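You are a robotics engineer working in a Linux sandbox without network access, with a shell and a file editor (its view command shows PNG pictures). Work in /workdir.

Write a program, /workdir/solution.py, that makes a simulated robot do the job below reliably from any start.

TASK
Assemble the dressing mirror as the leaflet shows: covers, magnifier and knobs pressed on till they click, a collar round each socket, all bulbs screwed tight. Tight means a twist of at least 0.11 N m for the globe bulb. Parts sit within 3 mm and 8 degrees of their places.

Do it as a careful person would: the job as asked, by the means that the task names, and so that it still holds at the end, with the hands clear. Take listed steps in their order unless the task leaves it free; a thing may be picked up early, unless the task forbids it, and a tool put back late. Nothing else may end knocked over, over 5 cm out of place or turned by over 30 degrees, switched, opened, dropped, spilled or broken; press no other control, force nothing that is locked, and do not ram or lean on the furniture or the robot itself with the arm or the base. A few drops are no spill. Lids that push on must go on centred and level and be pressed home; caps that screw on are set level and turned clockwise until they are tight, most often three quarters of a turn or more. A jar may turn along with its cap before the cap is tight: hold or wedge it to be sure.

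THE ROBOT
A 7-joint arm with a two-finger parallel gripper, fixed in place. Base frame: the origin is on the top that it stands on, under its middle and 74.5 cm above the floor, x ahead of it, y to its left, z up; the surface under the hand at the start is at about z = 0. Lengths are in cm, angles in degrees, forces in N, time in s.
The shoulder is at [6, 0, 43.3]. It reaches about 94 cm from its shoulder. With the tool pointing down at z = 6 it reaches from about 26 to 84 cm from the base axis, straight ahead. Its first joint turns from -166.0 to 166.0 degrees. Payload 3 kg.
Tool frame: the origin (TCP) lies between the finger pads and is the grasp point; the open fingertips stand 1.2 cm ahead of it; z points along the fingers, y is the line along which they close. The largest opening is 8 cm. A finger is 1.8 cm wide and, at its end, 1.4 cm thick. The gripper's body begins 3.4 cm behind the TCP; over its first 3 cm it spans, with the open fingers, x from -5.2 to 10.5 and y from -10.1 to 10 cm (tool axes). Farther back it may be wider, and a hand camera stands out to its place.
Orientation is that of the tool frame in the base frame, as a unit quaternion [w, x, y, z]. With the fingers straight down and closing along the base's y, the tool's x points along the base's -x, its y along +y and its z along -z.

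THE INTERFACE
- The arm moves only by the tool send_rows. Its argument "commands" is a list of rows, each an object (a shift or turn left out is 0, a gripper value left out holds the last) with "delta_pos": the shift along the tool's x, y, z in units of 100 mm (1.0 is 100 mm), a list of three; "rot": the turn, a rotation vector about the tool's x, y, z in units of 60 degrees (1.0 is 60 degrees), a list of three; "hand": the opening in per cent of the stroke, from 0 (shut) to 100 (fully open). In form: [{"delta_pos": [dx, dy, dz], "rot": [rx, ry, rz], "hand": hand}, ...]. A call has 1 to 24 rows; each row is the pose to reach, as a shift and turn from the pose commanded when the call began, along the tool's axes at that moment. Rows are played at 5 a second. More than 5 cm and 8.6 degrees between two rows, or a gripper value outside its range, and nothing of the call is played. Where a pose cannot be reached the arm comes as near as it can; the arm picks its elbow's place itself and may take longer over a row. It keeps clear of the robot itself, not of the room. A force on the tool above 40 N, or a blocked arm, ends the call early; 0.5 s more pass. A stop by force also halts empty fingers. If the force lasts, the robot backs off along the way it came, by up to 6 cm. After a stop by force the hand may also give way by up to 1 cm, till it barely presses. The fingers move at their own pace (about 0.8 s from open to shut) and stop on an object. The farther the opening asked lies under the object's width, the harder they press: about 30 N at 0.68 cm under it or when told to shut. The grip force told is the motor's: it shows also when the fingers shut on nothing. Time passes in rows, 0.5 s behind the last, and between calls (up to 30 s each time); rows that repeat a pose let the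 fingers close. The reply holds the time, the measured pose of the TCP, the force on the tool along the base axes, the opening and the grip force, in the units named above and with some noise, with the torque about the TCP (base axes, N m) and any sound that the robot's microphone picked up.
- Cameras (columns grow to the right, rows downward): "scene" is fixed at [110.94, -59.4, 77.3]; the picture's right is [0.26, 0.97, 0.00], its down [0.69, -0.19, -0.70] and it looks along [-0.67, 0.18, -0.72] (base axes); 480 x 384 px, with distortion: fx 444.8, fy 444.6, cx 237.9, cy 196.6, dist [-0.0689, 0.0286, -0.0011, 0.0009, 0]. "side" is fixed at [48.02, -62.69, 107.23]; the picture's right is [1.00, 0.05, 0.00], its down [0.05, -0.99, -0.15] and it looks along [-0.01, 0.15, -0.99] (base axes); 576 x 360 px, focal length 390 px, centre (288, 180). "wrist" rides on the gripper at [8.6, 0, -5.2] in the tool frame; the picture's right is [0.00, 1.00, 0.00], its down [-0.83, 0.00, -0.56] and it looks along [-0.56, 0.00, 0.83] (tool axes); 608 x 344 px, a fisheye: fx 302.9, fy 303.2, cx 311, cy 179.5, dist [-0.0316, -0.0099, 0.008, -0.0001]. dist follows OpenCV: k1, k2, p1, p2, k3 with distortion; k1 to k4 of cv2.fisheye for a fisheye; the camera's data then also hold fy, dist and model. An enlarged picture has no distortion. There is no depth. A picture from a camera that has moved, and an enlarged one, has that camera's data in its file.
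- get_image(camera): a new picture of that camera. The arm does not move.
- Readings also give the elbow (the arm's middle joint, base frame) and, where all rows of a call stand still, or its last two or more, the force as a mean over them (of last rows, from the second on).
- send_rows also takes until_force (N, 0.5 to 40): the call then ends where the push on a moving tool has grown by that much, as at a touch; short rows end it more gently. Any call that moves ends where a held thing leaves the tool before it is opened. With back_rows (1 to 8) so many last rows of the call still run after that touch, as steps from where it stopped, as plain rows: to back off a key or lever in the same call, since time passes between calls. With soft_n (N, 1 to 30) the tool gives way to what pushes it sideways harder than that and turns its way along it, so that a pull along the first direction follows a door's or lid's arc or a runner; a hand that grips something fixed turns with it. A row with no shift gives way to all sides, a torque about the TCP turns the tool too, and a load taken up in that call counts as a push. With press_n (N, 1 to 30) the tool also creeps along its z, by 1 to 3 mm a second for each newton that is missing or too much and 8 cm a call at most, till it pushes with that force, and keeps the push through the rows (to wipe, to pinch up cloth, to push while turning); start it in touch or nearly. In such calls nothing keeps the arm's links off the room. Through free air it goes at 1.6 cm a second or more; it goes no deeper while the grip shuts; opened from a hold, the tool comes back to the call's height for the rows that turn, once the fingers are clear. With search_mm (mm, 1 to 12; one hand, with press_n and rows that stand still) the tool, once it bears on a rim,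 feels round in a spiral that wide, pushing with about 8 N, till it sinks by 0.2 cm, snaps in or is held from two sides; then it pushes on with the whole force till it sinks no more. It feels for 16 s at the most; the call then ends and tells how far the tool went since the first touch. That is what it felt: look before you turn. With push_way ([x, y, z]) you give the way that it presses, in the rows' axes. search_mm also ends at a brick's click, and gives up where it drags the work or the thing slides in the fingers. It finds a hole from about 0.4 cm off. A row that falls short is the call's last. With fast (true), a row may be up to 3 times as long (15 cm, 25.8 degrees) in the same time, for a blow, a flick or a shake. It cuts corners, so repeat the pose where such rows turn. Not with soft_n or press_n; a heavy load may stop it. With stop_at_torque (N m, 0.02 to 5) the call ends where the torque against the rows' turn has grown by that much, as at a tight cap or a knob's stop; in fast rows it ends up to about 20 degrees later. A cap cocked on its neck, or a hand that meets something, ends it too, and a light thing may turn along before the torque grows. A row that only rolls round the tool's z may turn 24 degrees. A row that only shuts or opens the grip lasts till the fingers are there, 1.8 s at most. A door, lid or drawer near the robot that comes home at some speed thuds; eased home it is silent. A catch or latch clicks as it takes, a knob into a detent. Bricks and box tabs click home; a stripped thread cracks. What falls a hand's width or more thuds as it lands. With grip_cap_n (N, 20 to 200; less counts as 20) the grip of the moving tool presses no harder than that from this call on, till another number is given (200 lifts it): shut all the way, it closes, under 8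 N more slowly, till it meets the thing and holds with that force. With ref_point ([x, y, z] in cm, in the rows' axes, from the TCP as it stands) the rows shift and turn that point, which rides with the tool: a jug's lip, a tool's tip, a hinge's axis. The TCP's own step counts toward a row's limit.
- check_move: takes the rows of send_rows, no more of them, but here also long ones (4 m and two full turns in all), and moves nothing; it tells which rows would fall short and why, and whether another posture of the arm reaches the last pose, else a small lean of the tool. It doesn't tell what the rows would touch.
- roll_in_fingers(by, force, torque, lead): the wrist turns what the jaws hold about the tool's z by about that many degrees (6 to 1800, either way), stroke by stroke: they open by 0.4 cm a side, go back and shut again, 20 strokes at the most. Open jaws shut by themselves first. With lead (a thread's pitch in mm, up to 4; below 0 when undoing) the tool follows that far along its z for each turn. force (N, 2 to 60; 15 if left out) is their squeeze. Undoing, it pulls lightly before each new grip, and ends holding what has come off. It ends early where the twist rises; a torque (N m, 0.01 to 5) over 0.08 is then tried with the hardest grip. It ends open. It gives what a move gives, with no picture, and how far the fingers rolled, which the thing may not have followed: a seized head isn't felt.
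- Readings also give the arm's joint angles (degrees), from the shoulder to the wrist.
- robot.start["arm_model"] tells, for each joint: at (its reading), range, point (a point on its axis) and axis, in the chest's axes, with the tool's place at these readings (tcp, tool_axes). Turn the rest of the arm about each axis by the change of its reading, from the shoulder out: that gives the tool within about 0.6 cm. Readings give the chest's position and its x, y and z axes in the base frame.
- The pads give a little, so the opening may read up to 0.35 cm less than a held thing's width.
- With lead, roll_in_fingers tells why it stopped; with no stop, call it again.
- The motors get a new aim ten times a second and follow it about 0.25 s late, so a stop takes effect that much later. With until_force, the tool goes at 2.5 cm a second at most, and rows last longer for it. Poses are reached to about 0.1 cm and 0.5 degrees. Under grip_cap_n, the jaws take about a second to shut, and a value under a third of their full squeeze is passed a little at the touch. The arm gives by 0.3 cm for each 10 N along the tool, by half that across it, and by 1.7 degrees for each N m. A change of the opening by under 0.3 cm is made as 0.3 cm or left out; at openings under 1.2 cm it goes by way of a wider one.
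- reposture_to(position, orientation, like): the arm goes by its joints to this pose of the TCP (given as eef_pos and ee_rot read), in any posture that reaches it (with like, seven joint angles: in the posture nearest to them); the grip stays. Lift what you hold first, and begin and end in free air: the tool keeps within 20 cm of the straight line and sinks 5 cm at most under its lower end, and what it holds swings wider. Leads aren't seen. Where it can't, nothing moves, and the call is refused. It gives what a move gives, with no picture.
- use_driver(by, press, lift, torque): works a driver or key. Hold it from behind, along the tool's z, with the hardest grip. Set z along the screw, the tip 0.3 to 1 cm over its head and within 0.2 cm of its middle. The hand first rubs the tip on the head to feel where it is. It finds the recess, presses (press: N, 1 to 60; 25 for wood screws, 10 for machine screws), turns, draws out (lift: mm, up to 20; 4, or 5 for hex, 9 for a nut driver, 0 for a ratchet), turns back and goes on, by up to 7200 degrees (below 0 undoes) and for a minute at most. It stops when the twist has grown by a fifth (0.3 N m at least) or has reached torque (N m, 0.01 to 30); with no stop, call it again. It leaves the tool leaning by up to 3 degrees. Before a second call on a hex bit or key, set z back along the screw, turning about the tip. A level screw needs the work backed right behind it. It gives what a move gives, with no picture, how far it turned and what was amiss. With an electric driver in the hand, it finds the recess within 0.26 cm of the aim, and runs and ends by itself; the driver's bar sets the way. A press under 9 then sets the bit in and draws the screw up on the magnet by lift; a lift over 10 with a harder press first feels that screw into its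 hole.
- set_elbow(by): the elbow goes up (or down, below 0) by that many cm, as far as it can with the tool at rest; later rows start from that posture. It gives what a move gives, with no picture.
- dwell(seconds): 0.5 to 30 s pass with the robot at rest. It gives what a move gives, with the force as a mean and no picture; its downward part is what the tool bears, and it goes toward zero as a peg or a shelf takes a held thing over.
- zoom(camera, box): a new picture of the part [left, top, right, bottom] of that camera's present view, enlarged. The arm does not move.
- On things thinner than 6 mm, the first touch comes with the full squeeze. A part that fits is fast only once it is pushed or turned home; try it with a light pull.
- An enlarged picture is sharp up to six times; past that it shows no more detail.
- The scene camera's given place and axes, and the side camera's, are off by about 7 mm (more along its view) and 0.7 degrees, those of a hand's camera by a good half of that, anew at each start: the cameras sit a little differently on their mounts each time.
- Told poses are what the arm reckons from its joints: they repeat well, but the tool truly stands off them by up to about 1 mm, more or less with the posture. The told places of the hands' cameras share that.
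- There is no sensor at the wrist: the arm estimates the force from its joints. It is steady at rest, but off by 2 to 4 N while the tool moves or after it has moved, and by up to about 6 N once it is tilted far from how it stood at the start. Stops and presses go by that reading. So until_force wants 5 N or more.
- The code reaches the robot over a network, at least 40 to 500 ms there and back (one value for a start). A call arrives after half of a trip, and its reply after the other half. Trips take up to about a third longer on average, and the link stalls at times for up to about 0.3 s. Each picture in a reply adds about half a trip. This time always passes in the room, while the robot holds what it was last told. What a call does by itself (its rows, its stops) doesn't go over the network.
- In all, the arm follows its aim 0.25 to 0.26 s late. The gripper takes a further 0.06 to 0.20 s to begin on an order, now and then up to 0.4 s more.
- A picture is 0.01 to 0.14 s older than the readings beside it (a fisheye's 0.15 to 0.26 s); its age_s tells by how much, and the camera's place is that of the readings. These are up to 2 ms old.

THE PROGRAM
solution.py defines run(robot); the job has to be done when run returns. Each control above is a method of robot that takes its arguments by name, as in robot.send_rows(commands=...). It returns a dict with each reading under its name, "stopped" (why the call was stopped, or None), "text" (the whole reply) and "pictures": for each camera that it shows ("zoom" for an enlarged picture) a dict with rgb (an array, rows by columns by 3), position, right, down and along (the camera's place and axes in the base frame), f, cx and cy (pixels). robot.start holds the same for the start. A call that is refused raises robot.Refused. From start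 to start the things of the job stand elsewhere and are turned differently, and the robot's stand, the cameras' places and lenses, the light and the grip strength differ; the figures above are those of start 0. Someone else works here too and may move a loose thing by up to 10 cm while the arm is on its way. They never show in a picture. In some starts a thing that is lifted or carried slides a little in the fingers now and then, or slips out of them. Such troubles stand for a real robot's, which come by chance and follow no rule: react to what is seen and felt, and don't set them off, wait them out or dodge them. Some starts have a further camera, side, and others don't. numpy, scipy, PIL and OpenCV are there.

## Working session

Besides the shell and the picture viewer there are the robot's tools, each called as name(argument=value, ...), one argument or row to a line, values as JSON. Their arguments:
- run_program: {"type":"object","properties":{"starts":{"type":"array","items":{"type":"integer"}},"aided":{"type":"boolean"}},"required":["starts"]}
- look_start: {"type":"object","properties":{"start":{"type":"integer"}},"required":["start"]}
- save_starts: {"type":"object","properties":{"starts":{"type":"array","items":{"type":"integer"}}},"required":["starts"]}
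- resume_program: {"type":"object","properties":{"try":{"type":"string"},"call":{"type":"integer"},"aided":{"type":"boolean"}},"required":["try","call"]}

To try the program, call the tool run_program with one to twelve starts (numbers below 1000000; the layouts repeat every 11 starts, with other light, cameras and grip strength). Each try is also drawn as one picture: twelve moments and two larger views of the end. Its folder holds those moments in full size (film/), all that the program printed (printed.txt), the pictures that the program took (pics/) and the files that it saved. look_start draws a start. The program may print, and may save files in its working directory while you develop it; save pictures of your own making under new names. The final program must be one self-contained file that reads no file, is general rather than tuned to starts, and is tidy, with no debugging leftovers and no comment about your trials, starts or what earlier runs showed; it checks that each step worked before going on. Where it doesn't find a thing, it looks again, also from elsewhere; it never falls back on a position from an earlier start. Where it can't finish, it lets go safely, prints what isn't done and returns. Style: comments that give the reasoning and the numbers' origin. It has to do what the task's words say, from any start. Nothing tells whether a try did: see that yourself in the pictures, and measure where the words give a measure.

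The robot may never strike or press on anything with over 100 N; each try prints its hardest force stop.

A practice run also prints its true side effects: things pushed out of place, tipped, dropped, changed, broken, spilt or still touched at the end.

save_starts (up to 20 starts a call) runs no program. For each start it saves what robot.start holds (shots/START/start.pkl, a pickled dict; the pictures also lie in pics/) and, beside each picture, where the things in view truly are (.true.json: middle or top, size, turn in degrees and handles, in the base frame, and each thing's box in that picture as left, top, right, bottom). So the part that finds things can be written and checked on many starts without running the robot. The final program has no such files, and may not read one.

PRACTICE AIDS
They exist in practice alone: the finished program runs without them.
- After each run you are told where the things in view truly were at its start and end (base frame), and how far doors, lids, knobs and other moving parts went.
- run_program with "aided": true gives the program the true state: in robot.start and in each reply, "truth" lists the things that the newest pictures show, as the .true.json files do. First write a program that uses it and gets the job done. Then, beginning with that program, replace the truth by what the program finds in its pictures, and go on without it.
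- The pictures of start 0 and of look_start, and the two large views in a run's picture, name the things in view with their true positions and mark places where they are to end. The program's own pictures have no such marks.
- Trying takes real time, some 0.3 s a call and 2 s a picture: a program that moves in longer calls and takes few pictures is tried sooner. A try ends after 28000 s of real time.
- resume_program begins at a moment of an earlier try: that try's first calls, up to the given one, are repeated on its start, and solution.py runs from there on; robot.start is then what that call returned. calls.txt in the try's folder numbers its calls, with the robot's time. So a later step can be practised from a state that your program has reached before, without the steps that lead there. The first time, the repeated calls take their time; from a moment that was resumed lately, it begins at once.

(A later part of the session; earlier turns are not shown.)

run_program(
  starts=[0,3,4,7],
  aided=true,
)

```text
start 0: the program ran to its end; ended at 1020 s after 537 calls; force stops 0; side effects: none; picture: runs/021_start0/film.png
truly, at the start (base frame, cm): dressing mirror frame middle [43.2, -38.5, 2.3], turned 0.0 degrees; socket collar middle [8.5, -36.3, 1.6], turned 0.0 degrees; socket collar middle [16.0, -36.3, 1.6], turned 0.0 degrees; socket collar middle [23.5, -36.3, 1.6], turned 0.0 degrees; socket collar middle [8.5, -29.7, 1.6], turned 0.0 degrees; socket collar middle [16.0, -29.7, 1.6], turned 0.0 degrees; socket collar middle [23.5, -29.7, 1.6], turned 0.0 degrees; globe bulb middle [65.5, -45.9, 4.5], turned -13.0 degrees; globe bulb middle [75.2, -48.0, 4.5], turned -13.0 degrees; globe bulb middle [67.2, -38.1, 4.5],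 turned -13.0 degrees; globe bulb middle [77.0, -40.2, 4.5], turned -13.0 degrees; globe bulb middle [68.9, -30.3, 4.5], turned -13.0 degrees; globe bulb middle [78.7, -32.4, 4.5], turned -13.0 degrees; dimmer knob middle [7.0, -42.7, 1.6], turned 0.0 degrees; dimmer knob middle [12.5, -42.7, 1.6], turned 0.0 degrees; screw cover middle [9.0, -48.0, 1.4], turned 0.0 degrees
truly, at the end (base frame, cm): dressing mirror frame middle [43.0, -38.6, 2.3], turned 1.0 degrees; socket collar middle [32.6, -46.6, 3.6], turned 1.0 degrees; socket collar middle [53.3, -30.5, 3.6], turned 1.0 degrees; socket collar middle [53.8, -46.1, 3.6], turned 1.0 degrees; socket collar middle [32.5, -38.8, 3.6], turned -85.0 degrees; socket collar middle [32.2, -31.0, 3.6], turned 136.0 degrees; socket collar middle [53.4, -38.3, 3.6], turned -5.0 degrees; globe bulb middle [65.5, -45.9, 4.5], turned -13.0 degrees; globe bulb middle [75.2, -48.0, 4.5], turned -13.0 degrees; globe bulb middle [67.2, -38.1, 4.5], turned -13.0 degrees; globe bulb middle [77.0, -40.2, 4.5], turned -13.0 degrees; globe bulb middle [68.9, -30.3, 4.5], turned -13.0 degrees; globe bulb middle [78.7, -32.4, 4.5], turned -13.0 degrees; dimmer knob middle [49.0, -47.0, 3.6], turned 1.0 degrees; dimmer knob middle [37.4, -47.3, 3.6], turned 1.0 degrees; screw cover middle [47.8, -29.9, 3.8], turned 1.0 degrees
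Trying again: forced drop.
Trying again: the collar is not in the fingers.
Trying again: forced drop.
Trying again: forced drop.
Trying again: forced drop.
Trying again: forced drop.
Trying again: the collar has to be stood up first.
Trying again: the collar has to be stood up first.
Trying again: forced drop.
Not fitted: 6 x bulb
real 1054

start 3: the program ran to its end; ended at 687 s after 455 calls; force stops 0; side effects: none; picture: runs/021_start3/film.png
truly, at the start (base frame, cm): dressing mirror frame middle [51.0, 18.9, 2.3], turned 48.0 degrees; socket collar middle [31.0, -11.4, 1.6], turned 43.0 degrees; socket collar middle [36.5, -6.3, 1.6], turned 43.0 degrees; socket collar middle [42.0, -1.2, 1.6], turned 43.0 degrees; socket collar middle [26.5, -6.6, 1.6], turned 43.0 degrees; socket collar middle [32.0, -1.5, 1.6], turned 43.0 degrees; socket collar middle [37.5, 3.6, 1.6], turned 43.0 degrees; globe bulb middle [75.3, 24.3, 4.5], turned 47.0 degrees; globe bulb middle [82.1, 31.7, 4.5], turned 47.0 degrees; globe bulb middle [69.4, 29.8, 4.5], turned 47.0 degrees; globe bulb middle [76.2, 37.1, 4.5], turned 47.0 degrees; globe bulb middle [63.5, 35.2, 4.5], turned 47.0 degrees; globe bulb middle [70.3, 42.5, 4.5], turned 47.0 degrees; dimmer knob middle [34.3, -17.2, 1.6], turned 43.0 degrees; dimmer knob middle [38.3, -13.4, 1.6], turned 43.0 degrees; screw cover middle [39.3, -19.7, 1.4], turned 43.0 degrees
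truly, at the end (base frame, cm): dressing mirror frame middle [51.0, 18.9, 2.3], turned 48.0 degrees; socket collar middle [38.2, 16.3, 3.6], turned 42.0 degrees; socket collar middle [49.8, 5.8, 3.6], turned 67.0 degrees; socket collar middle [57.9, 26.7, 3.6], turned -52.0 degrees; socket collar middle [43.9, 11.0, 3.6], turned 173.0 degrees; socket collar middle [52.1, 31.9, 3.6], turned 38.0 degrees; socket collar middle [63.8, 21.5, 3.6], turned 59.0 degrees; globe bulb middle [75.3, 24.3, 4.5], turned 47.0 degrees; globe bulb middle [82.1, 31.7, 4.5], turned 47.0 degrees; globe bulb middle [69.4, 29.8, 4.5], turned 47.0 degrees; globe bulb middle [76.2, 37.1, 4.5], turned 47.0 degrees; globe bulb middle [63.5, 35.2, 4.5], turned 47.0 degrees; globe bulb middle [70.3, 42.5, 4.5], turned 47.0 degrees; dimmer knob middle [61.3, 17.5, 3.6], turned 43.0 degrees; dimmer knob middle [53.5, 8.8, 3.6], turned 43.0 degrees; screw cover middle [47.9, 28.3, 3.8], turned 40.0 degrees
Trying again: forced drop.
Trying again: forced drop.
Trying again: forced drop.
Trying again: forced drop.
Trying again: the collar has to be stood up first.
Trying again: forced drop.
Trying again: the collar has to be stood up first.
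Trying again: forced drop.
Not fitted: 6 x bulb
real 745

start 4: the program ran to its end; ended at 754 s after 450 calls; force stops 1, the hardest at 40 N; side effects: none; picture: runs/021_start4/film.png
truly, at the start (base frame, cm): dressing mirror frame middle [34.4, 43.8, 2.3], turned 89.0 degrees; socket collar middle [31.3, 8.5, 1.6], turned 90.0 degrees; socket collar middle [31.3, 16.0, 1.6], turned 90.0 degrees; socket collar middle [31.3, 23.5, 1.6], turned 90.0 degrees; socket collar middle [24.7, 8.5, 1.6], turned 90.0 degrees; socket collar middle [24.7, 16.0, 1.6], turned 90.0 degrees; socket collar middle [24.7, 23.5, 1.6], turned 90.0 degrees; globe bulb middle [44.0, 64.2, 4.5], turned 83.0 degrees; globe bulb middle [45.3, 74.1, 4.5], turned 83.0 degrees; globe bulb middle [36.1, 65.2, 4.5], turned 83.0 degrees; globe bulb middle [37.3, 75.1, 4.5], turned 83.0 degrees; globe bulb middle [28.1, 66.2, 4.5], turned 83.0 degrees; globe bulb middle [29.4, 76.1, 4.5], turned 83.0 degrees; dimmer knob middle [37.7, 7.0, 1.6], turned 90.0 degrees; dimmer knob middle [37.7, 12.5, 1.6], turned 90.0 degrees; screw cover middle [43.0, 9.0, 1.4], turned 90.0 degrees
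truly, at the end (base frame, cm): dressing mirror frame middle [34.4, 43.7, 2.3], turned 89.0 degrees; socket collar middle [34.2, 33.2, 3.6], turned 90.0 degrees; socket collar middle [26.9, 54.3, 3.6], turned 90.0 degrees; socket collar middle [42.5, 54.1, 3.6], turned 49.0 degrees; socket collar middle [26.4, 33.4, 3.6], turned 154.0 degrees; socket collar middle [42.0, 33.0, 3.6], turned 137.0 degrees; socket collar middle [34.6, 54.1, 3.6], turned 23.0 degrees; globe bulb middle [44.0, 64.2, 4.5], turned 83.0 degrees; globe bulb middle [45.3, 74.1, 4.5], turned 83.0 degrees; globe bulb middle [36.1, 65.2, 4.5], turned 83.0 degrees; globe bulb middle [37.3, 75.1, 4.5], turned 83.0 degrees; globe bulb middle [28.1, 66.2, 4.5], turned 83.0 degrees; globe bulb middle [29.4, 76.1, 4.5], turned 83.0 degrees; dimmer knob middle [43.1, 49.3, 3.6], turned 90.0 degrees; dimmer knob middle [42.9, 37.7, 3.6], turned 91.0 degrees; screw cover middle [25.9, 48.8, 3.8], turned 91.0 degrees
Trying again: forced drop.
Trying again: the collar has to be stood up first.
Trying again: forced drop.
Trying again: forced drop.
Trying again: forced drop.
Trying again: forced drop.
Trying again: forced drop.
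Not fitted: 6 x bulb
real 788

start 7: the program ran to its end; ended at 656 s after 404 calls; force stops 0; side effects: none; picture: runs/021_start7/film.png
truly, at the start (base frame, cm): dressing mirror frame middle [39.9, -39.6, 2.3], turned -8.0 degrees; socket collar middle [3.5, -36.3, 1.6], turned 0.0 degrees; socket collar middle [11.0, -36.3, 1.6], turned 0.0 degrees; socket collar middle [18.5, -36.3, 1.6], turned 0.0 degrees; socket collar middle [3.5, -29.7, 1.6], turned 0.0 degrees; socket collar middle [11.0, -29.7, 1.6], turned 0.0 degrees; socket collar middle [18.5, -29.7, 1.6], turned 0.0 degrees; globe bulb middle [66.2, -50.8, 4.5], turned 4.0 degrees; globe bulb middle [76.1, -50.0, 4.5], turned 4.0 degrees; globe bulb middle [65.6, -42.8, 4.5], turned 4.0 degrees; globe bulb middle [75.5, -42.1, 4.5], turned 4.0 degrees; globe bulb middle [65.0, -34.8, 4.5], turned 4.0 degrees; globe bulb middle [74.9, -34.1, 4.5], turned 4.0 degrees; dimmer knob middle [2.0, -42.7, 1.6], turned 0.0 degrees; dimmer knob middle [7.5, -42.7, 1.6], turned 0.0 degrees; screw cover middle [4.0, -48.0, 1.4], turned 0.0 degrees
truly, at the end (base frame, cm): dressing mirror frame middle [39.9, -39.7, 2.3], turned -8.0 degrees; socket collar middle [29.4, -38.2, 3.6], turned 1.0 degrees; socket collar middle [51.4, -33.5, 3.6], turned -16.0 degrees; socket collar middle [49.1, -49.0, 3.6], turned -121.0 degrees; socket collar middle [30.6, -30.6, 3.6], turned 1.0 degrees; socket collar middle [28.3, -46.0, 3.6], turned 0.0 degrees; socket collar middle [50.3, -41.2, 3.6], turned 1.0 degrees; globe bulb middle [66.2, -50.8, 4.5], turned 4.0 degrees; globe bulb middle [76.1, -50.0, 4.5], turned 4.0 degrees; globe bulb middle [65.6, -42.8, 4.5], turned 4.0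 degrees; globe bulb middle [75.5, -42.1, 4.5], turned 4.0 degrees; globe bulb middle [65.0, -34.8, 4.5], turned 4.0 degrees; globe bulb middle [74.9, -34.1, 4.5], turned 4.0 degrees; dimmer knob middle [44.4, -49.1, 3.6], turned 0.0 degrees; dimmer knob middle [32.9, -47.4, 3.6], turned 1.0 degrees; screw cover middle [46.1, -31.9, 3.8], turned 2.0 degrees
Trying again: forced drop.
Trying again: the collar has to be stood up first.
Trying again: forced drop.
Trying again: forced drop.
Trying again: forced drop.
Trying again: forced drop.
Trying again: forced drop.
Not fitted: 6 x bulb
real 703
```

```bash
cd /workdir && ls runs/021_start4 && grep -n -i -E "above|stop|PRINT|FORCED|elbow|SHORT|NONE" runs/021_start4/log.txt | cut -c1-260 | head -50
```

```text
calls.txt
film
film.png
kept.pkl
log.txt
pics
printed.txt
solution.py
17:  77.3 #45     send {'until_force': 6.0} p [25.69 38.9   4.87] F [0.7 0.  3. ] w 1.71 ff 27.6  stopped in row 16: TOUCH  
30: 116.1 #70     send {'until_force': 6.0} p [25.8  48.91  4.91] F [0.  1.7 2.9] w 1.71 ff 28.2  stopped in row 16: TOUCH  
43: 155.6 #95     send {'until_force': 6.0} p [42.88 43.7   4.61] F [-0.8  1.2  3.3] w 5.11 ff 27.7  stopped in row 16: TOUCH  
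56: 190.8 #119     send {'until_force': 6.0} p [42.87 37.94  5.26] F [0.5 0.1 1.7] w 2.31 ff 28.3  stopped in row 13: TOUCH  
57: 198.2 #120     send {'press_n': 10, 'search_mm': 4.0} p [42.88 37.8   4.61] F [-1.1  0.2  4.9] w 2.31 ff 27.8  stopped in row 6: it sank and bears again, or is held from two sides; the commanded pose is now the measured one  the tool went since the first t
58: 203.2 #124     send {} p [42.84 37.82  4.37] F [ 0.1 -1.8  4.4] w 2.31 ff 27.8 snap stopped in row 2: the force on the tool passed its limit at 40 N (the readings are from after the stop); the commanded pose is now the measured one  
71: 235.7 #145     send {'until_force': 6.0} p [43.08 49.42  4.64] F [-0.6 -0.9  3. ] w 2.31 ff 28.6  stopped in row 16: TOUCH  
81: 263.3 #165 FORCED DROP collar [-7.46 -3.5   7.92]
82: 263.3 #165 PRINT Trying again: forced drop.
92: 303.8 #188 PRINT Trying again: the collar has to be stood up first.
95: 320.4 #196     set_ {'by': 20} p [42.36 54.13 10.39] F [0.  1.4 1.3] w 7.98 ff 0.0   SHORT 
115: 383.5 #231 FORCED DROP collar [5.52 0.59 8.73]
116: 383.5 #231 PRINT Trying again: forced drop.
128: 430.9 #260     send {'until_force': 6.0} p [34.51 54.2   4.43] F [-1.1  2.   1.2] w 3.5 ff 28.1  stopped in row 16: TOUCH  
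137: 452.1 #275 FORCED DROP collar [-19.98  -1.12   7.58]
138: 452.1 #275 PRINT Trying again: forced drop.
150: 505.6 #305     send {'until_force': 6.0} p [26.86 54.36  4.49] F [-0.7  0.1  2.4] w 3.53 ff 28.4  stopped in row 16: TOUCH  
159: 526.7 #320 FORCED DROP collar [-25.95   7.07   7.9 ]
160: 526.7 #320 PRINT Trying again: forced drop.
172: 582.5 #350     send {'until_force': 6.0} p [41.96 33.11  4.43] F [-0.9  0.7  2.1] w 3.43 ff 28.5  stopped in row 16: TOUCH  
181: 605.7 #365 FORCED DROP collar [-17.14  -2.62   8.39]
182: 605.7 #365 PRINT Trying again: forced drop.
203: 677.6 #410 FORCED DROP collar [-34.05   6.17   7.89]
204: 677.6 #410 PRINT Trying again: forced drop.
217: 745.9 #444     send {'until_force': 6.0} p [26.39 33.4   4.47] F [-0.5  0.   1.6] w 3.5 ff 28.1  stopped in row 16: TOUCH  
220: 754.4 #450 PRINT Not fitted: 6 x bulb
221: 754.4 #450 elbow y max [33.02 28.29 75.99] min [ 3.69 -4.19 54.6 ]
222: 754.4 #450 PRINT real 788
```

```bash
cd /workdir && grep -n -E "PRINT|FORCED|elbow|SHORT|PLAN col|examine|hunt|standing|adjust" runs/021_start0/log.txt | cut -c1-200 | sed -n 12,90p
```

```text
66: 252.4 #140 adjust [ 43.2  -38.47   0.15] 3 
71: 273.9 #152 adjust [ 43.19 -38.5    0.14] 4 
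73: 273.9 #154 PLAN collar r 40.2 lean 0 turn 0 grip 0 [0.   0.   1.65] 4.8
75: 279.7 #157 PLAN collar r 40.2 lean 0 turn 0 grip 0 [0.   0.   1.65] 4.8
79: 292.1 #163 FORCED DROP collar [-19.71   2.28   7.16]
80: 292.1 #163 PRINT Trying again: forced drop.
82: 307.1 #173 adjust [ 43.17 -38.48   0.22] 4 
84: 320.6 #180 examine collar [ 23.42 -36.26   0.83] fit 0.6 tilt 0 moved [0.02 0.02 0.03]
85: 320.6 #181 PLAN collar r 40.2 lean 0 turn 0 grip 0 [0.   0.   1.65] 4.8
89: 341.2 #188 adjust [ 43.19 -38.5    0.21] 4 
93: 357.4 #196 adjust [ 43.18 -38.51   0.26] 4 
95: 357.4 #198 PLAN collar r 34.4 lean 0 turn 0 grip 0 [0.   0.   1.65] 4.8
97: 363.7 #201 PLAN collar r 34.4 lean 0 turn 0 grip 0 [0.   0.   1.65] 4.8
100: 371.9 #204 PRINT Trying again: the collar is not in the fingers.
102: 387.4 #214 adjust [ 43.16 -38.53   0.21] 5 
104: 401.0 #221 examine collar [ 22.11 -36.2    0.81] fit 0.59 tilt 0 moved [0.05 0.01 0.01]
105: 401.0 #222 PLAN collar r 39.6 lean 0 turn 0 grip 0 [0.   0.   1.65] 4.8
109: 421.2 #228 FORCED DROP collar [10.55 -0.01  8.92]
110: 421.2 #228 PRINT Trying again: forced drop.
112: 434.7 #238 adjust [ 43.13 -38.52   0.27] 5 
114: 446.8 #245 examine collar [ 50.04 -39.31   3.21] fit 0.46 tilt 0 moved [0.05 0.   0.01]
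115: 446.8 #246 PLAN collar r 59.0 lean 0 turn 0 grip 0 [0.   0.   1.65] 4.8
119: 466.1 #253 adjust [ 43.14 -38.55   0.36] 5 
123: 482.7 #261 adjust [ 43.18 -38.52   0.22] 5 
125: 482.7 #263 PLAN collar r 37.6 lean 0 turn 0 grip 0 [0.   0.   1.65] 4.8
127: 489.4 #266 PLAN collar r 37.6 lean 0 turn 0 grip 0 [0.   0.   1.65] 4.8
131: 501.7 #272 FORCED DROP collar [-27.23   2.42   7.21]
132: 501.7 #272 PRINT Trying again: forced drop.
134: 518.7 #283 adjust [ 43.14 -38.57   0.3 ] 4 
136: 532.6 #290 examine collar [ 15.94 -36.17   0.84] fit 0.6 tilt 0 moved [ 0.01 -0.03  0.04]
137: 532.6 #291 PLAN collar r 37.5 lean 0 turn 0 grip 0 [0.   0.   1.65] 4.8
141: 554.0 #298 adjust [ 43.14 -38.52   0.29] 2 
145: 570.0 #306 adjust [ 43.16 -38.56   0.29] 4 
147: 570.0 #308 PLAN collar r 31.2 lean 0 turn 0 grip 0 [0.   0.   1.65] 4.8
149: 576.9 #311 PLAN collar r 31.3 lean 0 turn 0 grip 0 [0.   0.   1.65] 4.8
153: 591.2 #317 FORCED DROP collar [-10.5   -7.83   9.08]
154: 591.2 #317 PRINT Trying again: forced drop.
155: 599.6 #326 hunt collar []
157: 608.9 #328 adjust [ 43.18 -38.48   0.12] 5 
159: 615.3 #335 hunt collar []
161: 624.8 #341 hunt collar []
163: 624.8 #342 PLAN collar r 36.3 lean 0 turn 0 grip 0 [0.   0.   1.65] 4.8
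165: 634.2 #345 PLAN collar r 36.3 lean 0 turn 0 grip 0 [0.   0.   1.65] 4.8
169: 648.5 #352 adjust [ 43.17 -38.5    0.06] 3 
173: 664.5 #360 adjust [ 43.2  -38.48   0.15] 5 
175: 670.9 #367 hunt collar []
177: 680.2 #373 hunt collar []
179: 680.2 #374 PLAN collar r 29.7 lean 0 turn 0 grip 0 [0.   0.   1.65] 4.8
181: 690.0 #377 PLAN collar r 29.8 lean 0 turn 0 grip 0 [0.   0.   1.65] 4.8
185: 704.2 #383 FORCED DROP collar [-10.48  -0.     9.01]
186: 704.2 #383 PRINT Trying again: forced drop.
187: 711.3 #391 hunt collar [(array([ 28.91, -38.76,   2.36]), 0.65, 26)]
189: 722.7 #393     set_ {'by': 20} p [ 32.74 -38.49  10.34] F [-1.8 -0.3  2.3] w 8.01 ff 0.1   SHORT 
190: 722.7 #394 adjust [ 43.21 -38.51   0.07] 5 
192: 729.3 #401 hunt collar [(array([ 28.62, -38.84,   2.64]), 0.56, 32)]
194: 740.5 #404     set_ {'by': 20} p [  5.12 -32.59  26.01] F [-0.2  0.4  1. ] w 8.01 ff 0.1   SHORT 
195: 740.5 #408 hunt collar [(array([ 28.25, -38.63,   2.8 ]), 0.63, 70)]
197: 758.0 #414 examine collar [ 29.55 -38.76   2.23] fit 0.6 tilt 76 moved [ 0.52 -0.13 -0.39]
198: 758.0 #415 PLAN collar r 45.4 lean -25 turn 0 grip -101 [-1.04  0.    0.87] 4.8
201: 775.5 #420 standing -101.4615520983845 (array([  8.54, -29.66,   0.8 ]), -85, 61)
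202: 775.5 #420 PRINT Trying again: the collar has to be stood up first.
206: 801.8 #431 adjust [ 43.17 -38.49   0.14] 5 
208: 809.7 #439 hunt collar [(array([  8.54, -29.66,   1.6 ]), 1.0, 0)]
210: 819.1 #445 hunt collar [(array([  8.6 , -30.39,   1.6 ]), 0.56, 0)]
212: 836.1 #451 examine collar [  8.62 -30.43   0.83] fit 0.6 tilt 0 moved [ 0.02 -0.03  0.03]
213: 836.1 #452 PLAN collar r 30.5 lean 0 turn 0 grip 0 [0.   0.   1.65] 4.8
217: 856.6 #459 adjust [ 43.22 -38.46   0.19] 4 
221: 872.9 #467 adjust [ 43.17 -38.48   0.12] 5 
223: 879.5 #474 hunt collar []
225: 888.9 #480 hunt collar []
227: 899.5 #486 hunt collar [(array([ 35.91, -51.28,   1.71]), 0.45, 83)]
229: 916.6 #492 examine collar [ 35.9  -51.9    1.79] fit 0.5 tilt 89 moved [-0.01  0.18  0.09]
230: 916.6 #493 PLAN collar r 59.9 lean 12 turn -89 grip -77 [-0.08  0.    1.14] 4.3
233: 937.4 #499 standing -77.45379158752884 (array([  8.54, -29.66,   0.8 ]), -85, 37)
234: 937.4 #499 PRINT Trying again: the collar has to be stood up first.
235: 940.1 #500 FORCED DROP collar [-21.63  -6.61   6.79]
236: 940.1 #500 PRINT Trying again: forced drop.
238: 957.1 #511 adjust [ 43.16 -38.48   0.23] 3 
240: 970.0 #518 examine collar [ 27.09 -44.34   1.03] fit 0.45 tilt 0 moved [-0.06 -0.06  0.23]
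```

```bash
cd /workdir && sed -n 44,76p runs/021_start4/log.txt | cut -c1-420; sed -n 95,104p runs/021_start0/log.txt | cut -c1-260; tail -12 runs/021_start0/log.txt | cut -c1-260
```

```text
 160.7 #99 pressed 0.13/10 0.11/17 -0.08/20* -0.07/2* F [-0.4  1.   2.1]
 165.5 #103 adjust [34.31 43.79 89.18] 3 
 165.5 #104 seated magnifier [-0.01 -0.01  0.03] 0.59
 165.5 #105 PLAN knob r 34.0 lean 0 turn 0 grip 0 [0.   0.   1.65] 3.6
 171.2 #107 close knob [37.65 12.54  0.8 ] 0.72 moved [0.01 0.03 0.  ]
 171.2 #108 PLAN knob r 34.0 lean 0 turn 0 grip 0 [0.   0.   1.65] 3.6
 176.3 #110     send {'until_force': 7.0} p [37.6  12.58  2.44] F [ 0.6 -0.8  2.4] w 3.6 ff 0.1    
 177.6 #111     send {'grip_cap_n': 40} p [37.6  12.58  2.45] F [ 0.7 -0.8  2.6] w 2.31 ff 27.8    
 179.3 #112 held [ 0.03 -0.    1.65] joints [ 21.  33.   3. 158.  10. -11. -75.]
 182.9 #115 adjust [34.31 43.76 89.12] 5 
 185.3 #117 grip [-0.01 -0.    0.04 -0.28  0.  ] [0.63 0.63] 
 187.5 #118 lined (-5.8, -8.6, 2.8) turn 0 lean 0.0 seat pose [42.82 37.86  4.45] off [-0.    0.05] joints [ 56.  38.  -8. 126.  16.  16. -55.]
 190.8 #119     send {'until_force': 6.0} p [42.87 37.94  5.26] F [0.5 0.1 1.7] w 2.31 ff 28.3  stopped in row 13: TOUCH  
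 198.2 #120     send {'press_n': 10, 'search_mm': 4.0} p [42.88 37.8   4.61] F [-1.1  0.2  4.9] w 2.31 ff 27.8  stopped in row 6: it sank and bears again, or is held from two sides; the commanded pose is now the measured one  the tool went since the first touch: [0.02, -0.1, 0.01] | stopped in row 6: it sank and bears again, or is held from two sides; the commanded pose is now the measured one
 203.2 #124     send {} p [42.84 37.82  4.37] F [ 0.1 -1.8  4.4] w 2.31 ff 27.8 snap stopped in row 2: the force on the tool passed its limit at 40 N (the readings are from after the stop); the commanded pose is now the measured one  
 204.3 #125 pressed 0.15/9 0.13/18 0.06/22 -0.08/4* -0.08/1* F [ 0.5 -1.4  1. ]
 209.5 #129 adjust [34.33 43.71 88.98] 5 
 209.5 #130 seated knob [ 0.03 -0.01  0.07] 0.69
 209.5 #131 PLAN knob r 32.4 lean 0 turn 0 grip 0 [0.   0.   1.65] 3.6
 214.6 #133 close knob [37.63  7.04  0.8 ] 0.71 moved [0.   0.03 0.  ]
 214.6 #134 PLAN knob r 32.4 lean 0 turn 0 grip 0 [0.   0.   1.65] 3.6
 219.7 #136     send {'until_force': 7.0} p [37.65  7.07  2.49] F [-1.3  1.1  1.4] w 3.6 ff 0.1    
 220.9 #137     send {'grip_cap_n': 40} p [37.66  7.07  2.48] F [-1.2  1.   1.4] w 2.31 ff 28.1    
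 222.6 #138 held [0.04 0.   1.68] joints [ 10.  33.   4. 160.   9. -13. -84.]
 227.2 #141 adjust [34.36 43.71 88.95] 3 
 229.6 #143 grip [ 0.    0.01 -0.    1.1   0.02] [0.65 0.66] 
 231.8 #144 lined (5.8, -8.6, 2.8) turn 0 lean 0.0 seat pose [43.07 49.39  4.48] off [ 0.01 -0.05] joints [ 63.  46.  -9. 108.  15.  27. -46.]
 235.7 #145     send {'until_force': 6.0} p [43.08 49.42  4.64] F [-0.6 -0.9  3. ] w 2.31 ff 28.6  stopped in row 16: TOUCH  
 242.1 #150 pressed 0.15/9 0.14/16 0.12/23 -0.12/23* -0.12/2* F [1.5 0.  2.5]
 247.3 #154 adjust [34.36 43.73 89.  ] 5 
 247.3 #155 seated knob [ 0.   -0.01  0.06] 0.71
 247.3 #156 PLAN collar r 34.5 lean 0 turn 0 grip 0 [0.   0.   1.65] 4.8
 251.9 #158 close collar [31.26 23.52  0.8 ] 0.61 moved [-0.01  0.01  0.  ]
 357.4 #198 PLAN collar r 34.4 lean 0 turn 0 grip 0 [0.   0.   1.65] 4.8
 363.7 #200 close collar [ 23.47 -29.65   0.8 ] 0.57 moved [0.07 0.03 0.  ]
 363.7 #201 PLAN collar r 34.4 lean 0 turn 0 grip 0 [0.   0.   1.65] 4.8
 370.3 #203     send {'until_force': 7.0} p [ 23.48 -29.71   2.39] F [-2.2  0.8  0.4] w 4.81 ff 0.2    
 371.9 #204     send {'grip_cap_n': 40} p [ 23.47 -29.7    2.39] F [-2.3  0.7  0.3] w 0.0 ff 22.8    
 371.9 #204 PRINT Trying again: the collar is not in the fingers.
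 379.0 #212 survey [ 23.48 -29.72] bul71 bul71 bul63 bul43 bul42 bul42 col61 col61? col57 col56 col43
 387.4 #214 adjust [ 43.16 -38.53   0.21] 5 
 387.4 #215 seated collar [-0.02 -0.18 -0.01] 0.09
 401.0 #221 examine collar [ 22.11 -36.2    0.81] fit 0.59 tilt 0 moved [0.05 0.01 0.01]
 984.9 #522     send {'grip_cap_n': 40} p [ 27.07 -44.35   2.71] F [-1.8 -0.7  0.6] w 3.43 ff 30.3    
 986.9 #523 held [-0.03  0.    1.68] joints [-54.  39.  -7. 132.  22.  10. -81.]
 990.3 #526 adjust [ 43.18 -38.52   0.19] 4 
 993.3 #528 grip [-0.21  0.    0.26 -2.44  0.03] [0.32 0.39] SLID
 996.3 #529 lined (-10.5, 7.8, 2.8) turn 0 lean -2.4 seat pose [ 32.45 -30.75   4.75] off [-0.04 -0.05] joints [-35.  29.  -8. 148.  24.   5. -66.]
1000.3 #530     send {'until_force': 6.0} p [ 32.54 -30.75   5.03] F [ 1.8 -0.2  0.8] w 3.43 ff 29.8  stopped in row 15: TOUCH  
1010.9 #531     send {'press_n': 10, 'search_mm': 4.0} p [ 32.15 -31.     4.56] F [ 0.2 -0.4  3. ] w 3.43 ff 29.2  stopped in row 6: it sank and bears again, or is held from two sides; the commanded pose is now the measured one  the tool went since the first t
1016.1 #535 adjust [ 42.92 -38.57   1.25] 3 
1016.1 #536 seated collar [ 0.13  0.04 -0.26] 0.55
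1019.9 #537 PRINT Not fitted: 6 x bulb
1019.9 #537 elbow y max [33.39  2.89 75.9 ] min [ -2.5  -27.8   53.47]
1019.9 #537 PRINT real 1054
```

```bash
cd /workdir && grep -h "pressed" runs/0{16,21}_*/log.txt | cut -c1-160 | head -50; grep -c "search_mm" runs/0{16,17,18,20,21}_*/log.txt; grep -h "elbow y" runs/021_*/log.txt
```

```text
  80.2 #48 pressed 0.12/6 0.00/13* 0.00/-0* F [ 2.8 -1.4 -0.3]
 116.9 #71 pressed 0.12/8 0.00/13* 0.00/0* F [ 0.3 -1.7  0. ]
 155.5 #95 pressed 0.13/8 0.12/15 -0.05/19* -0.05/1* F [ 1.1 -1.4  0.9]
 193.9 #120 pressed 0.18/6 0.17/13 0.11/19 -0.06/20* -0.06/-1* F [ 5.1  0.8 -0.9]
 236.2 #145 pressed 0.15/5 0.13/12 0.05/18* 0.05/0* F [1.8 0.7 0.2]
  78.4 #56 pressed 0.12/2 0.01/14 -0.25/15* -0.25/-0* F [-0.1  2.6 -0.2]
 113.3 #80 pressed 0.15/8 0.08/14 -0.11/16* -0.13/0* F [0.6 3.  0. ]
 149.7 #105 pressed 0.17/7 0.16/16 -0.02/18 -0.16/23* -0.16/1* F [ 0.3 -0.5  0.6]
 183.3 #129 pressed 0.15/8 0.14/17 -0.07/20* -0.08/2* F [-0.2 -0.4  2.5]
 216.2 #152 pressed 0.17/7 0.05/12* 0.05/0* F [-0.4 -0.3  0.1]
  82.7 #54 pressed 0.15/9 -0.01/15* -0.01/1* F [-0.1  1.4  1.1]
 120.0 #79 pressed 0.12/8 0.08/16 -0.12/18 -0.23/23* -0.23/1* F [ 1.6 -2.2  0.7]
 163.2 #104 pressed 0.40/7 0.38/15 0.28/20* 0.28/1* F [-0.1 -1.3  1.1]
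 197.5 #128 pressed 0.17/8 0.16/15 0.03/20* 0.03/-0* F [ 1.4 -1.3 -0.1]
 234.3 #153 pressed 0.13/8 0.12/15 0.05/20 -0.34/17* -0.34/-0* F [ 3.3  0.7 -0.3]
 118.3 #64 pressed 0.16/7 0.14/16 -0.03/20* -0.04/0* F [-0.2  2.3  0.3]
 164.4 #88 pressed 0.09/6 -0.03/11* -0.03/-2* F [-2.   2.2 -2. ]
 207.2 #113 pressed 0.16/4 0.15/11 0.13/19 0.00/21* 0.00/-3* F [ 2.  -0.3 -3.2]
 247.1 #136 pressed 0.16/6 0.05/12* 0.05/-0* F [ 0.1  1.3 -0.5]
 289.9 #161 pressed 0.16/5 0.15/12 0.13/19 0.02/24* 0.02/-2* F [ 0.9  3.2 -1.5]
  94.0 #50 pressed 0.11/6 0.08/16 -0.15/18 -0.27/23* -0.27/1* F [-1.2 -0.2  1.3]
 138.6 #75 pressed 0.12/9 0.09/16 -0.16/16 -0.26/22* -0.26/3* F [1.  0.4 2.8]
 183.9 #100 pressed 0.11/8 0.10/15 0.06/20 -0.16/21* -0.16/1* F [-2.5 -3.3  1.1]
 224.3 #123 pressed 0.15/9 0.03/15* 0.03/3* F [-0.9  0.2  2.8]
 268.1 #148 pressed 0.16/8 0.15/14 0.06/19* 0.06/1* F [ 0.  -1.8  1.2]
  76.8 #55 pressed 0.13/8 0.11/17 -0.04/20* -0.03/0* F [-0.9  0.4  0.4]
 115.8 #80 pressed 0.11/11 0.06/17 -0.03/22* -0.03/2* F [ 0.2 -0.5  2.5]
 147.9 #104 pressed 0.16/7 0.15/14 0.05/20* 0.05/-0* F [ 3.   1.2 -0.5]
 179.9 #128 pressed 0.14/8 0.13/17 0.05/23* 0.05/0* F [-0.7  0.3  0.5]
 214.6 #153 pressed 0.20/7 0.19/15 0.05/21* 0.05/1* F [-0.7 -0.3  1. ]
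  83.7 #50 pressed 0.13/11 0.05/18 -0.09/19 -0.20/24* -0.20/2* F [-0.8  1.1  1.8]
 122.6 #75 pressed 0.12/8 0.09/15 -0.11/17 -0.23/22* -0.23/1* F [0.8 4.1 0.7]
 160.7 #99 pressed 0.13/10 0.11/17 -0.08/20* -0.07/2* F [-0.4  1.   2.1]
 204.3 #125 pressed 0.15/9 0.13/18 0.06/22 -0.08/4* -0.08/1* F [ 0.5 -1.4  1. ]
 242.1 #150 pressed 0.15/9 0.14/16 0.12/23 -0.12/23* -0.12/2* F [1.5 0.  2.5]
  85.9 #49 pressed 0.13/3 -0.00/14* -0.00/0* F [0.4 0.5 0.1]
 123.5 #74 pressed 0.14/6 0.13/13 0.07/20 -0.10/22* -0.10/-2* F [ 1.4 -0.3 -1.5]
 160.3 #98 pressed 0.15/4 0.12/12 0.03/18* 0.03/-2* F [-0.4  0.9 -1.9]
 195.4 #122 pressed 0.18/8 0.16/15 0.07/20* 0.07/-0* F [-0.4  1.2 -0.2]
 232.3 #146 pressed 0.15/6 0.13/13 0.04/18* 0.04/-0* F [-0.4  0.1 -0.4]
runs/016_start12/log.txt:1
runs/016_start14/log.txt:0
runs/016_start18/log.txt:2
runs/016_start21/log.txt:1
runs/017_start0/log.txt:0
runs/017_start3/log.txt:0
runs/017_start6/log.txt:0
runs/017_start9/log.txt:0
runs/018_start0/log.txt:0
runs/018_start3/log.txt:1
runs/018_start6/log.txt:0
runs/018_start9/log.txt:0
runs/020_start0/log.txt:0
runs/020_start3/log.txt:1
runs/020_start4/log.txt:1
runs/020_start6/log.txt:0
runs/020_start7/log.txt:4
runs/020_start9/log.txt:1
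runs/021_start0/log.txt:1
runs/021_start3/log.txt:1
runs/021_start4/log.txt:1
runs/021_start7/log.txt:1
1019.9 #537 elbow y max [33.39  2.89 75.9 ] min [ -2.5  -27.8   53.47]
 686.6 #455 elbow y max [34.41 21.2  76.01] min [ -0.09 -29.31  56.5 ]
 754.4 #450 elbow y max [33.02 28.29 75.99] min [ 3.69 -4.19 54.6 ]
 656.1 #404 elbow y max [29.9   2.5  75.91] min [-19.19 -28.98  43.49]
```

```bash
cd /workdir && head -3 runs/021_start7/calls.txt | cut -c1-300; grep -n -E "joints|set_|repo|survey|FORCED|standing" runs/021_start7/log.txt | cut -c1-190 | head -70
```

```text
1 1.0 s send_rows
2 8.7 s send_rows
3 8.9 s check_move
6:  36.9 #24 survey [ 67.61 -43.73] bul71 bul69 bul62 bul52 bul46 bul44
7:  45.5 #30 survey [ 12.22 -35.5 ] bul71 bul69 bul62 bul52 bul46 bul44 mag59 col68 col68 col67 col65 col62 col51 kno70 kno64 cov49 cov47
13:  61.1 #38 held [0.01 0.   1.56] joints [-75.  39.  -6. 133.  25.   9. -97.]
16:  69.8 #44 lined (-5.0, 8.6, 3.2) turn 0 lean 0.0 seat pose [ 36.24 -30.39   4.76] off [ 0.02 -0.05] joints [-34.  30.  -6. 144.  29.   6. -59.]
27: 104.0 #62 held [-0.05  0.    1.55] joints [ -83.   39.   -5.  133.   22.    9. -101.]
30: 113.3 #68 lined (5.0, 8.6, 3.2) turn 0 lean 0.0 seat pose [ 45.97 -31.93   4.75] off [-0.01 -0.01] joints [-24.  37. -11. 129.  24.  16. -48.]
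40: 142.1 #87 held [-0.02 -0.    1.63] joints [-66.  38.  -5. 136.  25.   8. -87.]
43: 151.3 #93 lined (0.0, -8.6, 2.8) turn 90 lean 0.0 seat pose [ 38.63 -48.27   4.43] off [-0.02 -0.02] joints [ -61.   42.    4.  116.   -7.   22. -133.]
53: 178.6 #111 held [ 0.02 -0.    1.54] joints [-82.  36.  -1. 143.  23.   2. -98.]
56: 186.6 #117 lined (-5.8, -8.6, 2.8) turn 0 lean 0.0 seat pose [ 32.89 -47.4    4.34] off [-0.01 -0.04] joints [-47.  40. -10. 123.  21.  19. -68.]
66: 214.2 #135 held [-0.04  0.    1.71] joints [ -89.   36.   -1.  142.   26.    2. -108.]
69: 223.2 #141 lined (5.8, -8.6, 2.8) turn 0 lean 0.0 seat pose [ 44.32 -49.06   4.51] off [-0.06  0.01] joints [-40.  47. -12. 106.  18.  28. -56.]
79: 251.2 #159 held [0.01 0.   1.61] joints [-69.  34.   3. 150.  24.  -4. -82.]
80: 254.0 #161 FORCED DROP collar [ 2.44 -7.78  8.49]
83: 259.2 #169 survey [ 41.12 -47.75] bul71 bul69 bul62 bul52 bul46 bul44 col68 col67 col65 col62 col51 col49^?
91: 294.0 #185 standing -6.594835324000172 (array([ 18.45, -36.28,   0.8 ]), 19, 0)
93: 302.0 #187     set_ {'by': 20} p [ 18.14 -36.4    7.07] F [-0.7  0.2 -0.1] w 3.43 ff 40.3   SHORT 
96: 316.4 #194     set_ {'by': 20} p [ 49.11 -48.99  10.51] F [ 0.2  1.4 -0.6] w 7.99 ff 0.0   SHORT 
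103: 342.7 #207 held [0.02 0.   1.66] joints [-72.  34.  -2. 150. -13.  -4. -53.]
106: 351.5 #213 lined (10.5, -7.8, 2.8) turn 0 lean 0.0 seat pose [ 49.14 -48.94   4.46] off [-0.02 -0.  ] joints [-53.  50.   5.  99.  -7.  31. -36.]
115: 375.0 #227 held [-0.03  0.    1.66] joints [-65.  33.  -5. 160. -12. -13. -50.]
116: 379.1 #229 FORCED DROP collar [10.48  0.    8.96]
119: 384.6 #237 survey [ 50.22 -41.25] bul62 bul52 bul46 bul44 col67 col65 col62 col51 bul66 bul64 col67^?
129: 412.1 #252 held [0.02 0.   1.66] joints [-82.  33.  -3. 153. -13.  -6. -64.]
130: 416.5 #254 FORCED DROP collar [10.53  7.87  8.93]
133: 421.6 #262 survey [ 51.36 -33.47] bul62 bul52 bul46 bul44 col65 col62 col51 bul69 bul64 col69^?
143: 449.5 #277 held [0.02 0.   1.7 ] joints [-77.  33.  -5. 163. -11. -16. -63.]
144: 450.9 #279 FORCED DROP collar [-30.01   5.76   7.19]
146: 456.8 #287 survey [ 11.05 -29.68] bul62 bul52 bul46 bul44 bul69 bul64 col67? col65 col51
153: 489.6 #301 held [-0.04  0.    1.61] joints [-72.  34. -13. 162. -26. -17. -50.]
156: 498.1 #307 lined (-10.5, -7.8, 2.8) turn 0 lean 0.0 seat pose [ 28.35 -45.92   4.41] off [-0.03 -0.04] joints [-75.  37.   8. 130. -20.  15. -42.]
165: 520.7 #321 held [-0.07  0.    1.61] joints [-94.  33.  -6. 153. -28.  -7. -63.]
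166: 522.5 #323 FORCED DROP collar [-33.6   -2.53   7.33]
168: 527.7 #331 survey [  6.25 -37.41] bul62 bul52 bul46 bul44 bul69 bul64 col65 col59?
171: 546.3 #340     set_ {'by': 20} p [  3.38 -36.4    9.39] F [ 0.7  2.  -2. ] w 7.96 ff 0.1   SHORT 
176: 561.0 #346 held [-0.04 -0.    1.67] joints [-94.  33.  -4. 153. -18.  -7. -71.]
179: 569.6 #352 lined (-10.5, 0.0, 2.8) turn 0 lean 0.0 seat pose [ 29.42 -38.19   4.47] off [-0.02 -0.  ] joints [-61.  32.   1. 142.  -8.   6. -44.]
188: 592.9 #366 held [0.02 0.   1.67] joints [-89.  34.  -9. 163. -17. -17. -72.]
189: 594.3 #368 FORCED DROP collar [-37.43   4.72   7.14]
191: 600.7 #376 survey [  3.48 -29.72] bul62 bul52 bul46 bul44 bul69 bul64 col66?
198: 635.5 #391 held [0.01 0.   1.65] joints [-80.  36. -23. 160. -46. -19. -46.]
201: 644.3 #397 lined (-10.5, 7.8, 2.8) turn 0 lean 0.0 seat pose [ 30.6  -30.49   4.45] off [-0.05 -0.02] joints [-60.  29.   1. 150. -34.   1. -16.]
```

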